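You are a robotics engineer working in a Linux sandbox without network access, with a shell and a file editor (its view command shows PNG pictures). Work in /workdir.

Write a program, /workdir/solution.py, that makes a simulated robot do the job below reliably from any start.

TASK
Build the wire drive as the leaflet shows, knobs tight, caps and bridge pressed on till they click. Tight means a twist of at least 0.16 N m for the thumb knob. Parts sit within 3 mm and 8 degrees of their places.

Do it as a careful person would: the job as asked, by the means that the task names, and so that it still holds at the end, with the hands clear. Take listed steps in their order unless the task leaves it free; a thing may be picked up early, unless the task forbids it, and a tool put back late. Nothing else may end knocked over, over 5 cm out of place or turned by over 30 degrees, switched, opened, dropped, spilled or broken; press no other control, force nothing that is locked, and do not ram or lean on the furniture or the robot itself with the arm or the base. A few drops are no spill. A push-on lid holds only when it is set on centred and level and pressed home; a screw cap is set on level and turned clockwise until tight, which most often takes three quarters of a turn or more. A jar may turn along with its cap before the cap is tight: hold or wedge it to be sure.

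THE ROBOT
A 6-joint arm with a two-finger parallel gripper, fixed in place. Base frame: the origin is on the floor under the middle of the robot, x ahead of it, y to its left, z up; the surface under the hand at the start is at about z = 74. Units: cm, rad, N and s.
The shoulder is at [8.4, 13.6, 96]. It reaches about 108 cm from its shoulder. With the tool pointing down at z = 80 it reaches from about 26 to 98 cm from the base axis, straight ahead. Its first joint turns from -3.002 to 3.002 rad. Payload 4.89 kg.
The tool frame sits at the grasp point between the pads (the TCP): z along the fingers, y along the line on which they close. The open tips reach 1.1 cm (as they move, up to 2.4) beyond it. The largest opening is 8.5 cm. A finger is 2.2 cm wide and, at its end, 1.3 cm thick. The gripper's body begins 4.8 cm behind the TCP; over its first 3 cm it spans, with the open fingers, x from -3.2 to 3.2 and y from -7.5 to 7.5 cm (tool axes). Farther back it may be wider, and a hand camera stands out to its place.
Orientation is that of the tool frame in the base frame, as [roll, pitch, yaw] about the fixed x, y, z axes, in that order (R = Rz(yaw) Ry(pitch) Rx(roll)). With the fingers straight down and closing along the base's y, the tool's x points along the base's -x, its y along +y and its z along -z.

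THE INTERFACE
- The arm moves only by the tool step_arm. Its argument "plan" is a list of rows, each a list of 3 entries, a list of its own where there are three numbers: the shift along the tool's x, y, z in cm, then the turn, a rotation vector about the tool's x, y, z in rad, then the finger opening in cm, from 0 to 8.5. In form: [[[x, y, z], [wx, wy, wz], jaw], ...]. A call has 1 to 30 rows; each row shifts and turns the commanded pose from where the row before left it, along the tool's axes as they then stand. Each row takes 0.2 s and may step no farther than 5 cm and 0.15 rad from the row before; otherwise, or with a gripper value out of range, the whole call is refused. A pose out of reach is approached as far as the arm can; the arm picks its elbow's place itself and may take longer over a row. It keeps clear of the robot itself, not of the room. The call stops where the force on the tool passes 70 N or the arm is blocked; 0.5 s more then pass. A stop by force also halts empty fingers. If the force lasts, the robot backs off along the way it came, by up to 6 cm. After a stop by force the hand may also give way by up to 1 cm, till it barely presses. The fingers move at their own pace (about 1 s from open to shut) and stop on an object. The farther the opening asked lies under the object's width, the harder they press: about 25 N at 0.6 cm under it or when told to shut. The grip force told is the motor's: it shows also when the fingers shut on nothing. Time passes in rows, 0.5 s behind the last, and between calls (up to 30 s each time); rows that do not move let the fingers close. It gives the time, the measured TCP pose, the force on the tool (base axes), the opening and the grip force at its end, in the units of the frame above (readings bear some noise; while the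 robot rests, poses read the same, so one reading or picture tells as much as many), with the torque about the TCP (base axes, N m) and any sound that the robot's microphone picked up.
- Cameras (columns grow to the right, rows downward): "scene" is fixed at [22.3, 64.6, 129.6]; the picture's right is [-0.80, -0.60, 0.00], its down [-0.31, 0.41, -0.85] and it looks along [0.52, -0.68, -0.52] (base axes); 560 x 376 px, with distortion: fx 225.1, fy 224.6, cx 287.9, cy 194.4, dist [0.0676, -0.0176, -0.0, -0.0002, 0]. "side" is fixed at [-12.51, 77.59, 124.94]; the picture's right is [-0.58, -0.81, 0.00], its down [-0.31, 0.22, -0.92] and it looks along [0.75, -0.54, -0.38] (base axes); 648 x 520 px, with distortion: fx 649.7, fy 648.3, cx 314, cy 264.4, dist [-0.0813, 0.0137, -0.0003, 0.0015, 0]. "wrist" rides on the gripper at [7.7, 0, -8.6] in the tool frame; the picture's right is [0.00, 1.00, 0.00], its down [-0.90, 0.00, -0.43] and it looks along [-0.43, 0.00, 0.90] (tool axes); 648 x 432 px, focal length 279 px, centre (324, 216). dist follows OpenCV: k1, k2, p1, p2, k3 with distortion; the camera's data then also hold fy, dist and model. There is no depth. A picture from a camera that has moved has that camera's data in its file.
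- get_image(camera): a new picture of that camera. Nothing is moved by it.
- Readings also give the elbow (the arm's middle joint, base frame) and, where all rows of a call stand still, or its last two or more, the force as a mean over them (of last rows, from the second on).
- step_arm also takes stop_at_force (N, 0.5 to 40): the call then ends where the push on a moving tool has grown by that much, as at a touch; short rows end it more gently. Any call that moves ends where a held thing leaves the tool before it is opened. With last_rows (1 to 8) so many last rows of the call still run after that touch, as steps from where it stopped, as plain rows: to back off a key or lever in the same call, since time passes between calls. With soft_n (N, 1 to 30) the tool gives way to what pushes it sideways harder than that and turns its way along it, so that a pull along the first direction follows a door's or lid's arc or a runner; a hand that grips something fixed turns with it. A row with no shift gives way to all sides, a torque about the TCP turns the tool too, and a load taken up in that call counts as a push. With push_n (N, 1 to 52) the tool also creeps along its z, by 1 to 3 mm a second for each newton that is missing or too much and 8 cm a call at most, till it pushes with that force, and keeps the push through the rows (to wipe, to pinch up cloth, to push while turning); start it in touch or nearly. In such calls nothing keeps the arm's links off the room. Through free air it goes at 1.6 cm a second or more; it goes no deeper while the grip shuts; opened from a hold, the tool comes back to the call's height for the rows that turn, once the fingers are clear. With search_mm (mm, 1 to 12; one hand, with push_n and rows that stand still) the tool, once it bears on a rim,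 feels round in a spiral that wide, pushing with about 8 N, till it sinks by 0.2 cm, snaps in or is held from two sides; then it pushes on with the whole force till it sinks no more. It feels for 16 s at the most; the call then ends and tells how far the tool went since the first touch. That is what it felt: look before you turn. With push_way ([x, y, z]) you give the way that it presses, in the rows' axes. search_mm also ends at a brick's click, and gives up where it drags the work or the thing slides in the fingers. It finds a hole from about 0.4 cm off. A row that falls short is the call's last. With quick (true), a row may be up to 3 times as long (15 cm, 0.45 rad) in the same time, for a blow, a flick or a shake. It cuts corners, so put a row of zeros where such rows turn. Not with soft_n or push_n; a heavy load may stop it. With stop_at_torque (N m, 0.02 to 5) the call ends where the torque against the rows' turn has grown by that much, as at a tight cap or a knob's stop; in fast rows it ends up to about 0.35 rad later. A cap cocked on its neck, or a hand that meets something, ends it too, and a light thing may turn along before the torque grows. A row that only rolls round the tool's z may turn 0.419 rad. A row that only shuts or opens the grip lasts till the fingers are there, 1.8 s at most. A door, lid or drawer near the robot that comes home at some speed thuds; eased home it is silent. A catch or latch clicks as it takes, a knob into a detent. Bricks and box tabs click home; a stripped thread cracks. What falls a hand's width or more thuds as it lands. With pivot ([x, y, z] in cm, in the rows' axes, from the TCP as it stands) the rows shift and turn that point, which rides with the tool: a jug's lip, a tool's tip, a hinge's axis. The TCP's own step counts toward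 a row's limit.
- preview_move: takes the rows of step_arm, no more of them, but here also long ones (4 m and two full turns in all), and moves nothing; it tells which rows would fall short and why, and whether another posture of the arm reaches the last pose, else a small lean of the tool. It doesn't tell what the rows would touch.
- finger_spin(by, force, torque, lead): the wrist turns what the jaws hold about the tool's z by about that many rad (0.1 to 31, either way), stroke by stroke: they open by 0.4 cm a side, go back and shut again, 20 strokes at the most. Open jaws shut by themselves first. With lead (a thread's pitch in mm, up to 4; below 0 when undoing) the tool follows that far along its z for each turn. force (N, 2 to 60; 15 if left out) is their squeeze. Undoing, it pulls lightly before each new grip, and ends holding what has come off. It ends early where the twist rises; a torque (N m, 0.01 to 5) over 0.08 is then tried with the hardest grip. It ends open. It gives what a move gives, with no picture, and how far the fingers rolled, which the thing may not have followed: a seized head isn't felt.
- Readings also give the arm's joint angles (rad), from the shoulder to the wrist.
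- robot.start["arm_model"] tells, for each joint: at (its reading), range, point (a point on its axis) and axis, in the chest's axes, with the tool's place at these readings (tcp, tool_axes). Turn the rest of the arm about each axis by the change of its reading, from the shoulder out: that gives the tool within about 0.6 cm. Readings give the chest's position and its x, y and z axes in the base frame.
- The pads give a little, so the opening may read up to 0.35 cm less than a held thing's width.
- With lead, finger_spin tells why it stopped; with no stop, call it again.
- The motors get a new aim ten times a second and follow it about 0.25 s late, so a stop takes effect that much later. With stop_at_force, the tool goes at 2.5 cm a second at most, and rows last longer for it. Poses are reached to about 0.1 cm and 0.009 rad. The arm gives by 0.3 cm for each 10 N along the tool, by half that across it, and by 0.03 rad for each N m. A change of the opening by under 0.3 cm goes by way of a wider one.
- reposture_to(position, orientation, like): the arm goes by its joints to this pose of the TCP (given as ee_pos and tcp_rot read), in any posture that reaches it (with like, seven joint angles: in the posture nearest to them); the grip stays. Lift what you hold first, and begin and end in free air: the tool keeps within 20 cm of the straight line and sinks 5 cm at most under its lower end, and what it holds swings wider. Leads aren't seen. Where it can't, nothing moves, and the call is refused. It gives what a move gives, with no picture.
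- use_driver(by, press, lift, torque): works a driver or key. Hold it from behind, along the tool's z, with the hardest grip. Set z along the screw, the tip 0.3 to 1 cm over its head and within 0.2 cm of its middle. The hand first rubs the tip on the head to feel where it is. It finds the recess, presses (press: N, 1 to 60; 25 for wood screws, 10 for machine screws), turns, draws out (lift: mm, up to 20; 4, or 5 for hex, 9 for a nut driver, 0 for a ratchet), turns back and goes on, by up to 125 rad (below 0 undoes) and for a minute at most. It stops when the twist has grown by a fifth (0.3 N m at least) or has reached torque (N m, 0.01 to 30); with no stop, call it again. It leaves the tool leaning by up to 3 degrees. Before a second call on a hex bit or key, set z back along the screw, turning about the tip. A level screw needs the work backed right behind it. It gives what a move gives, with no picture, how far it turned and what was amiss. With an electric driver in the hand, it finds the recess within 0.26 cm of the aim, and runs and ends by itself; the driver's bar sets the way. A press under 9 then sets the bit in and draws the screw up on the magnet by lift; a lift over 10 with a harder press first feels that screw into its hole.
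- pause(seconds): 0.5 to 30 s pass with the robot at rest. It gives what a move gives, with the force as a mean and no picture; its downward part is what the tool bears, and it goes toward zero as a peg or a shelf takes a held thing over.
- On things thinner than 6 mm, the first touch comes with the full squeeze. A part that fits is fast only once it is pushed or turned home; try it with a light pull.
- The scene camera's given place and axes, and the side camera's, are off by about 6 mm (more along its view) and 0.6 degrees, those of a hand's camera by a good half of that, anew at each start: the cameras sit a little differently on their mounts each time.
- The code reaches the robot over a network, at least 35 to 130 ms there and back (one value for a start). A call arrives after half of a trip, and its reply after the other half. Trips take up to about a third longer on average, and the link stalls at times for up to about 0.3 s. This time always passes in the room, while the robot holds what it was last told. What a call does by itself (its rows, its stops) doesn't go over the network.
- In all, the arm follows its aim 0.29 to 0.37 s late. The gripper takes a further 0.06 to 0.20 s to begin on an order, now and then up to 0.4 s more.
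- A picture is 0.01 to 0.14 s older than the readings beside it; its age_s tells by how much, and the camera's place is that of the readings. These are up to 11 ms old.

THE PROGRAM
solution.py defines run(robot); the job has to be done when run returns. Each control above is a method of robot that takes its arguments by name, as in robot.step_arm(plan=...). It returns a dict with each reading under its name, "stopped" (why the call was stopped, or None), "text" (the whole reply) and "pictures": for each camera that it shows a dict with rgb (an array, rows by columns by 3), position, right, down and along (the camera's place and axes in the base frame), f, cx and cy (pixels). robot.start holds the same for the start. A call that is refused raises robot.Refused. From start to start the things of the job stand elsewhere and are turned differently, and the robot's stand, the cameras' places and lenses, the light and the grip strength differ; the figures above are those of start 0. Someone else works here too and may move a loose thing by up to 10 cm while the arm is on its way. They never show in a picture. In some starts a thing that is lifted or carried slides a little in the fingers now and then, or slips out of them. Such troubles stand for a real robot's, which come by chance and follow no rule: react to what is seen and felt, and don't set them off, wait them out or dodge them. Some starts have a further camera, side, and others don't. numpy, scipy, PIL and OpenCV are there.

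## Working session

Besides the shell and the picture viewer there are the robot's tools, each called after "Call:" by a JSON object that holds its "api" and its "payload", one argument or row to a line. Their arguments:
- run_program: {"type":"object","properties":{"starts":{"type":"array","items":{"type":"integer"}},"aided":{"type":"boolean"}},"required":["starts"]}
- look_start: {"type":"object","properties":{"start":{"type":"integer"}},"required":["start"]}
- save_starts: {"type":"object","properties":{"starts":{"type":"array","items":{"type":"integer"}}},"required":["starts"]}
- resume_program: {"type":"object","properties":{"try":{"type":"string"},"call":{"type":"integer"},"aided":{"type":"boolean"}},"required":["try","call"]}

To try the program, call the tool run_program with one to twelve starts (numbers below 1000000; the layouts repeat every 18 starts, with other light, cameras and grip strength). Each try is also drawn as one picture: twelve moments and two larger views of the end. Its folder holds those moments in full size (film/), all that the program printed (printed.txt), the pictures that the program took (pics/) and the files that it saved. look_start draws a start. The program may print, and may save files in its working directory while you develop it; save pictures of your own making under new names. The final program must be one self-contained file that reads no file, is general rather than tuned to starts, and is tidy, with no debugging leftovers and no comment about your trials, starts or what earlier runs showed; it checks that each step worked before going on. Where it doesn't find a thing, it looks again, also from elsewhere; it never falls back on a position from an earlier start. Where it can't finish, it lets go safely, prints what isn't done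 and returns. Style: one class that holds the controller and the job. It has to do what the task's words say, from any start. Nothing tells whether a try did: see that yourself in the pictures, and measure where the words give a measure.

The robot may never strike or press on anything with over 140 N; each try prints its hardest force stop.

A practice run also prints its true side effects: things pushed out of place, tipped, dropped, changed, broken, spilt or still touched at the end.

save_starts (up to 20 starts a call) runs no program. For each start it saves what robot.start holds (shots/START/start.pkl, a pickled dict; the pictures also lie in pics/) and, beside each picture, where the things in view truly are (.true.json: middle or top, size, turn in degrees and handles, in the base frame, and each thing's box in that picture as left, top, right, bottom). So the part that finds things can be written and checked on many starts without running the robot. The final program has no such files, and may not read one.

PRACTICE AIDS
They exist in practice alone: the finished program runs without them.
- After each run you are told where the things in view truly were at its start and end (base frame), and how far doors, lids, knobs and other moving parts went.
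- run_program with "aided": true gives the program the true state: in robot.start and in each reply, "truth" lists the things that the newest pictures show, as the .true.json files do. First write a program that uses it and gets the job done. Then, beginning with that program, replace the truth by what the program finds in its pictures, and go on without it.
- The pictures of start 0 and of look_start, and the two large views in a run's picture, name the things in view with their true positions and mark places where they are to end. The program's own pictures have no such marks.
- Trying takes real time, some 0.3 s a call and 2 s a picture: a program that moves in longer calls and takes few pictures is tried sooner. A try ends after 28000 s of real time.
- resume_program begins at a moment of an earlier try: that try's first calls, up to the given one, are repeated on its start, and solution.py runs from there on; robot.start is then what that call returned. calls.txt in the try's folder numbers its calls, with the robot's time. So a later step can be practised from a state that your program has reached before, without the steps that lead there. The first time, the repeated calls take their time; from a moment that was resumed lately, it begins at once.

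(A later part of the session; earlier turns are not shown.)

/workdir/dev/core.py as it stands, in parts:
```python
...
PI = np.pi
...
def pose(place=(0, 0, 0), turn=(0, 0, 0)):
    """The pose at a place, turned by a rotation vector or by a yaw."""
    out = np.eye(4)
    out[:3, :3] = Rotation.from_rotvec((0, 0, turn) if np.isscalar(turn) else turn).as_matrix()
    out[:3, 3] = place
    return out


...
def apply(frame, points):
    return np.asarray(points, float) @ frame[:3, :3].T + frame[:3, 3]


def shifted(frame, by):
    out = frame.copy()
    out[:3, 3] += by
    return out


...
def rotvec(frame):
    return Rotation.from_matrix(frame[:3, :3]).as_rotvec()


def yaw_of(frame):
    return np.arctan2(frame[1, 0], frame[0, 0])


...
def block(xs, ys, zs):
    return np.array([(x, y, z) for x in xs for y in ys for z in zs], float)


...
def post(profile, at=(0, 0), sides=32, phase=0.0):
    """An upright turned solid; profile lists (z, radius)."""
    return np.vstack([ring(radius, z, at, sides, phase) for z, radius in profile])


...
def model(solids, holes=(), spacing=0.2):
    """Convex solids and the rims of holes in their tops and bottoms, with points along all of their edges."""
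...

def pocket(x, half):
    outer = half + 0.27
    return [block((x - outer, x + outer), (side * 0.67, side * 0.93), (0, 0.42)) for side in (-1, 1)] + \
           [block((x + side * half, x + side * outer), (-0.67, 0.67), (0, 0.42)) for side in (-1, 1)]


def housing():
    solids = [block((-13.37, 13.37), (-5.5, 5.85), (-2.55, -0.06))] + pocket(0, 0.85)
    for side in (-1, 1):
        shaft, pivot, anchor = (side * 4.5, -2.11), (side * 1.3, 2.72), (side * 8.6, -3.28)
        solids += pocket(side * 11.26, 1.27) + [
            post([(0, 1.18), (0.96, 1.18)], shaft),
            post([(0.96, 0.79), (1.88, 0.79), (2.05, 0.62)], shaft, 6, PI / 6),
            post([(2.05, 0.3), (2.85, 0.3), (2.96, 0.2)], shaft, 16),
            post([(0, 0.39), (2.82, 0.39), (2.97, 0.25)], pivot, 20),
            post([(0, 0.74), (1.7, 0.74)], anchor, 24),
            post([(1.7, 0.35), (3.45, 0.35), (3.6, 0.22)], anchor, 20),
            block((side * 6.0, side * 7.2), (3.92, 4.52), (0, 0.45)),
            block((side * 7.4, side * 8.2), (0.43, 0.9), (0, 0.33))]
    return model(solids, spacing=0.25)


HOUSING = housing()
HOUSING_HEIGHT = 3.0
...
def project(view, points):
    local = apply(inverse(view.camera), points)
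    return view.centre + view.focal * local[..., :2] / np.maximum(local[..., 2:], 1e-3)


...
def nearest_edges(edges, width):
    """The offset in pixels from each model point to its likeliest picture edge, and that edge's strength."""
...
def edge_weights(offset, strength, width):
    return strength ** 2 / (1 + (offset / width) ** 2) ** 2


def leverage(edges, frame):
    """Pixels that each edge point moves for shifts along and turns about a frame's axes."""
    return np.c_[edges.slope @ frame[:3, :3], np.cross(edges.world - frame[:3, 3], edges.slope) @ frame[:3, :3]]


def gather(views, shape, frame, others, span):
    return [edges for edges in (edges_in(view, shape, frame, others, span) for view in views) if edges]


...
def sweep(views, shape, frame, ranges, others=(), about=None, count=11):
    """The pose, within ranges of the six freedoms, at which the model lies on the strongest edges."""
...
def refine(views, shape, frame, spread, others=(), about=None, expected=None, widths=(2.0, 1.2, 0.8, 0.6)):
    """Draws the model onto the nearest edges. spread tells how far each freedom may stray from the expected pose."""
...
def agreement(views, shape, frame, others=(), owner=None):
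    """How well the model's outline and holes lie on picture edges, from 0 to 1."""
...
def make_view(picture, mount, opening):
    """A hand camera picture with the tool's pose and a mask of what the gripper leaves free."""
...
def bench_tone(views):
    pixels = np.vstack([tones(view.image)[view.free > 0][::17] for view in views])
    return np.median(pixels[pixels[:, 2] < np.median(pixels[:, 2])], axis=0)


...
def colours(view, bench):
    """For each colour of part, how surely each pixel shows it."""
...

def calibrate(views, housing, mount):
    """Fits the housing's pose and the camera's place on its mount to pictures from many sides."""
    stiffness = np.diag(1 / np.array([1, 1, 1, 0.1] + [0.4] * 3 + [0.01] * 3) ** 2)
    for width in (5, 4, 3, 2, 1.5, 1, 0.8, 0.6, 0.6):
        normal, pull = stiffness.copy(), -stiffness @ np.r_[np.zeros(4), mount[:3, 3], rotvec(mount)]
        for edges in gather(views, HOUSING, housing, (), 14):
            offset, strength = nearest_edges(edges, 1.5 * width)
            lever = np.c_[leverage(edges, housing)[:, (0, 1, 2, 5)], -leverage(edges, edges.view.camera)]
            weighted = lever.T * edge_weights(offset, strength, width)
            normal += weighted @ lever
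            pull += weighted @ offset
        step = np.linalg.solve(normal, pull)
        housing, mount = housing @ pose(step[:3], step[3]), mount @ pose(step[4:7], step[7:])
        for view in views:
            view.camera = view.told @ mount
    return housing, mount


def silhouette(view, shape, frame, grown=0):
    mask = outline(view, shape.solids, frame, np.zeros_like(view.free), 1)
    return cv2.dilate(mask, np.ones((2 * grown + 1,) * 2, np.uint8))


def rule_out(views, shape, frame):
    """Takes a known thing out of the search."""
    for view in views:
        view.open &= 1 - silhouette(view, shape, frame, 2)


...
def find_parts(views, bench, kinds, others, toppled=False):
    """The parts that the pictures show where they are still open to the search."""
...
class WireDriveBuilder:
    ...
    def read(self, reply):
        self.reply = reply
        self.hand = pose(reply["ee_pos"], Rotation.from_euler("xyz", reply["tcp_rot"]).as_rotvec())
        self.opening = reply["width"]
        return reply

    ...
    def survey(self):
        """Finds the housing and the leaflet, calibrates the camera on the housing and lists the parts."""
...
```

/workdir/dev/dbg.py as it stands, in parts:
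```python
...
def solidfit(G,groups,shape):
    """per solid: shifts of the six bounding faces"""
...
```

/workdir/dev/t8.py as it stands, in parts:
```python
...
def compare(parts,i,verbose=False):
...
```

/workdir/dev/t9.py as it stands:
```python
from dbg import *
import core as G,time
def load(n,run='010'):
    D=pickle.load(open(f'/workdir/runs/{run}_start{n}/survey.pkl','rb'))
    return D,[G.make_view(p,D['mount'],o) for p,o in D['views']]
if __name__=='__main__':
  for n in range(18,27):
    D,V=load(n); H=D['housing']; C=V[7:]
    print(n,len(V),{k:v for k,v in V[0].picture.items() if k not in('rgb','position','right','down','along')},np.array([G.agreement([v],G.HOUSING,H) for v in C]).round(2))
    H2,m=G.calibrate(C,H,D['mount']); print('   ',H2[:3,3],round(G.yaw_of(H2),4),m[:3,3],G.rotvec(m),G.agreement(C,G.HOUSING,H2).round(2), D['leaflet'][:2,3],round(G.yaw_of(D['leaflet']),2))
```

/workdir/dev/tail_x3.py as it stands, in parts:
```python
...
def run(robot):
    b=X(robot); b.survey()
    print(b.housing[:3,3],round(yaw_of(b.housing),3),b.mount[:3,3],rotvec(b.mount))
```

```bash
cd /workdir/dev; python3 - <<'EOF'
s=open('p2_find.py').read()
a=s.index('def calibrate('); b=s.index('def silhouette(')
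s=s[:a]+'''def calibrate(views, housing, mount):
    """Fits the housing's pose and the camera's place on its mount to pictures from many sides."""
    for view in views:
        alone = sweep([view], HOUSING, housing, (1.2, 1.2, 0.9, 0, 0, 0), count=15)
        alone = refine([view], HOUSING, alone, (1, 1, 1, 0.02, 0.02, 0.02), widths=(3, 2, 2, 1.2, 0.8))
        view.marks = project(view, apply(alone, HOUSING.points))
    stiffness = np.diag(1 / np.array([1, 1, 1, 0.1] + [0.4] * 3 + [0.01] * 3) ** 2)
    for width in (30, 6, 3, 1.5, 1, 0.8, 0.6, 0.6):
        normal, pull = stiffness.copy(), -stiffness @ np.r_[np.zeros(4), mount[:3, 3], rotvec(mount)]
        for edges in gather(views, HOUSING, housing, (), 6):
            offset, strength = nearest_edges(edges, 1.5 * width)
            if width > 2:
                offset, strength = ((edges.view.marks[edges.ids] - edges.pixels) * edges.across).sum(1), 1
            lever = np.c_[leverage(edges, housing)[:, (0, 1, 2, 5)], -leverage(edges, edges.view.camera)]
            weighted = lever.T * edge_weights(offset, strength, width)
            normal += weighted @ lever
            pull += weighted @ offset
        step = np.linalg.solve(normal, pull)
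        housing, mount = housing @ pose(step[:3], step[3]), mount @ pose(step[4:7], step[7:])
        for view in views:
            view.camera = view.told @ mount
    return housing, mount


'''+s[b:]
open('p2_find.py','w').write(s)
EOF
cat p[1-8]_*.py > core.py; cat > t10.py <<'EOF'
from t9 import *
groups=[]
for n in range(18,27):
    D=pickle.load(open(f'/workdir/runs/010_start{n}/survey.pkl','rb')); C=[G.make_view(p,np.eye(4),o) for p,o in D['views'][7:]]
    t=time.time();H,m=G.calibrate(C,G.shifted(D['housing'],(0.3,-0.3,0)),np.eye(4)); print(n,round(time.time()-t,1),H[:3,3],round(G.yaw_of(H),4),m[:3,3],G.rotvec(m),np.array([G.agreement([v],G.HOUSING,H) for v in C]).round(2))
    D['housing']=H;D['mount']=m; pickle.dump(D,open(f'/workdir/runs/010_start{n}/survey.pkl','wb'))
    groups.append(([G.make_view(p,m,o) for p,o in D['views'][7:]],H))
solidfit(G,groups[:5],G.HOUSING)
EOF
python3 t10.py
```

```text
18 6.1 [61.767 19.995 76.983] -1.57 [0.069 0.138 0.015] [-0.001 -0.005 -0.002] [0.86 0.84 0.87 0.85 0.83 0.83 0.83 0.88]
19 5.5 [66.76  10.015 76.928] -1.571 [-0.002 -0.336 -0.041] [ 0.     0.004 -0.001] [0.85 0.75 0.82 0.83 0.83 0.84 0.81 0.81]
20 4.4 [66.795 19.945 76.946] -1.5722 [ 0.192 -0.433  0.429] [-0.002  0.002  0.005] [0.85 0.79 0.84 0.8  0.83 0.85 0.79 0.8 ]
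21 4.3 [71.751  4.983 77.006] -1.5702 [-0.03   0.028  0.05 ] [-0.005  0.001 -0.   ] [0.86 0.79 0.85 0.83 0.84 0.87 0.83 0.85]
22 4.2 [56.766  9.98  76.965] -1.5716 [ 0.436 -0.066  0.64 ] [ 0.009 -0.011  0.001] [0.8  0.84 0.83 0.85 0.85 0.84 0.81 0.85]
23 4.1 [61.806 25.002 76.927] -1.57 [ 0.142 -0.151 -0.447] [ 0.003  0.004 -0.   ] [0.77 0.76 0.76 0.76 0.77 0.75 0.76 0.78]
24 4.7 [66.787  5.003 76.876] -1.5699 [-0.33   0.488  0.221] [ 0.004  0.004 -0.002] [0.7  0.71 0.71 0.76 0.74 0.69 0.66 0.73]
25 4.6 [61.717 14.975 76.92 ] -1.5693 [-0.133 -0.259  0.043] [-0.003  0.004 -0.002] [0.85 0.8  0.86 0.85 0.83 0.84 0.82 0.87]
26 4.9 [66.796  9.995 76.971] -1.5699 [ 0.09  -0.183  0.492] [-0.004 -0.002 -0.005] [0.86 0.85 0.88 0.86 0.83 0.85 0.86 0.87]
0 11284 lo [-13.37  -5.5   -2.55] hi [13.37  5.85 -0.06] -> lo [-13.43  -5.53  -2.35] hi [13.42  5.88 -0.13]
1 1192 lo [-1.12 -0.93  0.  ] hi [ 1.12 -0.67  0.42] -> lo [-1.15 -0.93  0.14] hi [ 1.15 -0.69  0.34]
2 1166 lo [-1.12  0.67  0.  ] hi [1.12 0.93 0.42] -> lo [-1.11  0.68  0.01] hi [1.14 0.89 0.34]
3 677 lo [-1.12 -0.67  0.  ] hi [-0.85  0.67  0.42] -> lo [-1.11 -0.69  0.01] hi [-0.84  0.67  0.5 ]
4 678 lo [ 0.85 -0.67  0.  ] hi [1.12 0.67 0.42] -> lo [ 0.84 -0.69 -0.04] hi [1.09 0.71 0.42]
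5 1256 lo [-12.8   -0.93   0.  ] hi [-9.72 -0.67  0.42] -> lo [-12.77  -0.92   0.13] hi [-9.68 -0.68  0.3 ]
6 1343 lo [-12.8    0.67   0.  ] hi [-9.72  0.93  0.42] -> lo [-12.76   0.69  -0.02] hi [-9.71  0.87  0.45]
7 612 lo [-12.8   -0.67   0.  ] hi [-12.53   0.67   0.42] -> lo [-12.78  -0.69  -0.07] hi [-12.49   0.65   0.3 ]
8 677 lo [-9.99 -0.67  0.  ] hi [-9.72  0.67  0.42] -> lo [-9.92 -0.68 -0.05] hi [-9.7   0.71  0.48]
9 1782 lo [-5.68 -3.29  0.  ] hi [-3.32 -0.93  0.96] -> lo [-5.67 -3.29 -0.05] hi [-3.31 -0.94  0.95]
10 1820 lo [-5.18 -2.9   0.96] hi [-3.82 -1.32  2.05] -> lo [-5.18 -2.91  1.03] hi [-3.81 -1.32  2.1 ]
11 1531 lo [-4.8  -2.41  2.05] hi [-4.2  -1.81  2.96] -> lo [-4.78 -2.4   2.2 ] hi [-4.2  -1.82  3.01]
12 2547 lo [-1.69  2.33  0.  ] hi [-0.91  3.11  2.97] -> lo [-1.7   2.34  0.01] hi [-0.9   3.13  2.99]
13 1307 lo [-9.34 -4.02  0.  ] hi [-7.86 -2.54  1.7 ] -> lo [-9.34 -4.01  0.04] hi [-7.84 -2.53  1.72]
14 1845 lo [-8.95 -3.63  1.7 ] hi [-8.25 -2.93  3.6 ] -> lo [-8.92 -3.6   1.69] hi [-8.26 -2.92  3.61]
15 888 lo [-7.2   3.92  0.  ] hi [-6.    4.52  0.45] -> lo [-7.18  3.92  0.02] hi [-6.01  4.52  0.49]
16 600 lo [-8.2   0.43  0.  ] hi [-7.4   0.9   0.33] -> lo [-8.19  0.44  0.  ] hi [-7.41  0.91  0.34]
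17 1476 lo [ 9.72 -0.93  0.  ] hi [12.8  -0.67  0.42] -> lo [ 9.68 -0.94  0.12] hi [12.78 -0.69  0.34]
18 1456 lo [9.72 0.67 0.  ] hi [12.8   0.93  0.42] -> lo [ 9.71  0.71 -0.08] hi [12.77  0.86  0.49]
19 730 lo [ 9.72 -0.67  0.  ] hi [9.99 0.67 0.42] -> lo [ 9.69 -0.69 -0.04] hi [9.92 0.7  0.49]
20 672 lo [12.53 -0.67  0.  ] hi [12.8   0.67  0.42] -> lo [12.5  -0.68 -0.08] hi [12.78  0.65  0.28]
21 1898 lo [ 3.32 -3.29  0.  ] hi [ 5.68 -0.93  0.96] -> lo [ 3.33 -3.3  -0.06] hi [ 5.67 -0.94  0.94]
22 1923 lo [ 3.82 -2.9   0.96] hi [ 5.18 -1.32  2.05] -> lo [ 3.81 -2.91  1.01] hi [ 5.18 -1.32  2.1 ]
23 1597 lo [ 4.2  -2.41  2.05] hi [ 4.8  -1.81  2.96] -> lo [ 4.21 -2.41  2.2 ] hi [ 4.79 -1.82  3.01]
24 2310 lo [0.91 2.33 0.  ] hi [1.69 3.11 2.97] -> lo [0.91 2.34 0.01] hi [1.69 3.13 3.  ]
25 1571 lo [ 7.86 -4.02  0.  ] hi [ 9.34 -2.54  1.7 ] -> lo [ 7.85 -4.02  0.03] hi [ 9.34 -2.52  1.73]
26 2163 lo [ 8.25 -3.63  1.7 ] hi [ 8.95 -2.93  3.6 ] -> lo [ 8.25 -3.62  1.71] hi [ 8.94 -2.92  3.54]
27 878 lo [6.   3.92 0.  ] hi [7.2  4.52 0.45] -> lo [6.02 3.92 0.01] hi [7.18 4.52 0.49]
28 603 lo [7.4  0.43 0.  ] hi [8.2  0.9  0.33] -> lo [7.41 0.43 0.02] hi [8.19 0.91 0.33]
```

```bash
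cd /workdir/dev; python3 - <<'EOF'
s=open('p1_geom.py').read()
a=s.index('def pocket('); b=s.index('HOUSING = housing()')
s=s[:a]+'''def pocket(x, half):
    outer = half + 0.25
    return [block((x - outer, x + outer), (side * 0.68, side * 0.91), (0, 0.42)) for side in (-1, 1)] + \\
           [block((x + side * half, x + side * outer), (-0.68, 0.68), (0, 0.42)) for side in (-1, 1)]


def housing():
    solids = [block((-13.43, 13.43), (-5.53, 5.88), (-2.55, -0.14))] + pocket(0, 0.86)
    for side in (-1, 1):
        shaft, pivot, anchor = (side * 4.5, -2.11), (side * 1.3, 2.73), (side * 8.6, -3.27)
        solids += pocket(side * 11.22, 1.28) + [
            post([(0, 1.18), (0.98, 1.18)], shaft),
            post([(0.98, 0.79), (1.95, 0.79), (2.15, 0.6)], shaft, 6, PI / 6),
            post([(2.15, 0.29), (2.88, 0.29), (3.0, 0.19)], shaft, 16),
            post([(0, 0.39), (2.85, 0.39), (3.0, 0.25)], pivot, 20),
            post([(0, 0.74), (1.7, 0.74)], anchor, 24),
            post([(1.7, 0.34), (3.45, 0.34), (3.6, 0.21)], anchor, 20),
            block((side * 6.0, side * 7.2), (3.92, 4.52), (0, 0.48)),
            block((side * 7.4, side * 8.2), (0.43, 0.91), (0, 0.33))]
    return model(solids, spacing=0.25)


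'''+s[b:]
open('p1_geom.py','w').write(s)
EOF
cat p[1-8]_*.py > core.py; cat > t11.py <<'EOF'
from t9 import *
from t8 import compare
import cProfile,pstats
def one(n,run='010'):
    D,V=load(n,run); H=D['housing']; b=G.bench_tone(V[:7]); V=V[:7]+V[7:8]
    for v in V: v.colours=G.colours(v,b); v.open=v.free.copy()
    fx=[(G.HOUSING,H),(G.HOUSING_FOOT,H),(G.LEAFLET_STAND,D['leaflet'])]
    for s,f in fx: G.rule_out(V,s,f)
    t=time.time();P=G.find_parts(V,H[2,3]-3,G.KINDS,fx);print(n,round(time.time()-t),len(P),np.round(sorted(p.mark for p in P)[:3],2),compare(P,n),flush=True)
if __name__=='__main__':
    cProfile.run('one(18)','/tmp/prof'); pstats.Stats('/tmp/prof').sort_stats('tottime').print_stats(8)
    for n in range(19,27): one(n)
EOF
python3 t11.py | cut -c1-400
```

```text
18 27 18 [1.01 1.01 1.52] ['EXTRA pressure roll [ 77. -57.] m1.01', 'EXTRA pressure roll [29. 71.] m1.01']
Mon Dec 21 11:38:27 2026    /tmp/prof

         1410669 function calls (1410662 primitive calls) in 27.605 seconds

   Ordered by: internal time
   List reduced from 306 to 8 due to restriction <8>

   ncalls  tottime  percall  cumtime  percall filename:lineno(function)
     4744   10.514    0.002   10.514    0.002 {matchTemplate}
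     4272    4.100    0.001    6.166    0.001 /workdir/dev/core.py:292(hidden)
    91091    2.332    0.000    2.332    0.000 {method 'reduce' of 'numpy.ufunc' objects}
     4726    1.084    0.000    1.084    0.000 {remap}
    59855    0.925    0.000    0.963    0.000 /workdir/dev/core.py:35(apply)
     1068    0.847    0.001   10.120    0.009 /workdir/dev/core.py:303(edges_in)
    28435    0.747    0.000    1.847    0.000 /workdir/dev/core.py:268(project)


19 44 20 [1.   1.02 1.04] ['EXTRA yellow cap [74. 17.] m1.85', 'EXTRA green bridge [ 50. -68.] m1.02', 'EXTRA pressure roll [ 65. -67.] m1.00', 'EXTRA pressure roll [ 80. -67.] m1.08', 'EXTRA tensioner [ 61. -65.] m1.04']
20 54 21 [1.04 1.06 1.11] ['EXTRA middle guide [28. 26.] m1.06', 'EXTRA thumb knob [ 35. -16.] m1.28', 'EXTRA pressure roll [ 67. -57.] m1.14', 'EXTRA pressure roll [ 62. -57.] m1.11', 'EXTRA tensioner [ 53. -56.] m1.04']
21 29 20 [1.07 1.18 1.26] ['EXTRA thumb knob [40.  9.] m1.18', 'EXTRA middle guide [28. 27.] m1.29', 'EXTRA drive roll [ 60. -72.] m1.07', 'EXTRA pressure roll [125.  23.] m1.26']
22 28 17 [1.04 1.51 1.58] ['EXTRA tensioner [75. -1.] m1.04']
23 38 24 [1.01 1.02 1.03] ['EXTRA yellow cap [69. 30.] m1.75', 'EXTRA green bridge [ 65. -53.] m1.02', 'EXTRA green bridge [ 91. -53.] m1.04', 'EXTRA inlet guide [ 42. -51.] m1.01', 'EXTRA tensioner [82. 11.] m1.12', 'EXTRA pressure roll [ 55. -52.] m1.09', 'EXTRA pressure roll [ 78. -52.] m1.04', 'EXTRA pressure roll [ 86. -52.] m1.03', 'EXTRA tensioner [82. 25.] m1.06', 'EXTRA middle guide [ 50.
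24 23 18 [1.06 1.07 1.44] ['EXTRA thumb knob [ 35. -19.] m1.07', 'EXTRA pressure roll [120.  26.] m1.06']
25 25 19 [1.01 1.02 1.15] ['EXTRA green bridge [ 51. -63.] m1.02', 'EXTRA tensioner [ 59. -61.] m1.01', 'EXTRA tensioner [ 48. -60.] m1.15']
26 30 21 [1.02 1.03 1.03] ['EXTRA thumb knob [90. -9.] m1.10', 'EXTRA tensioner [89. -5.] m1.16', 'EXTRA tensioner [ 80. -65.] m1.03', 'EXTRA tensioner [ 59. -66.] m1.02', 'EXTRA tensioner [ 47. -66.] m1.03']
```

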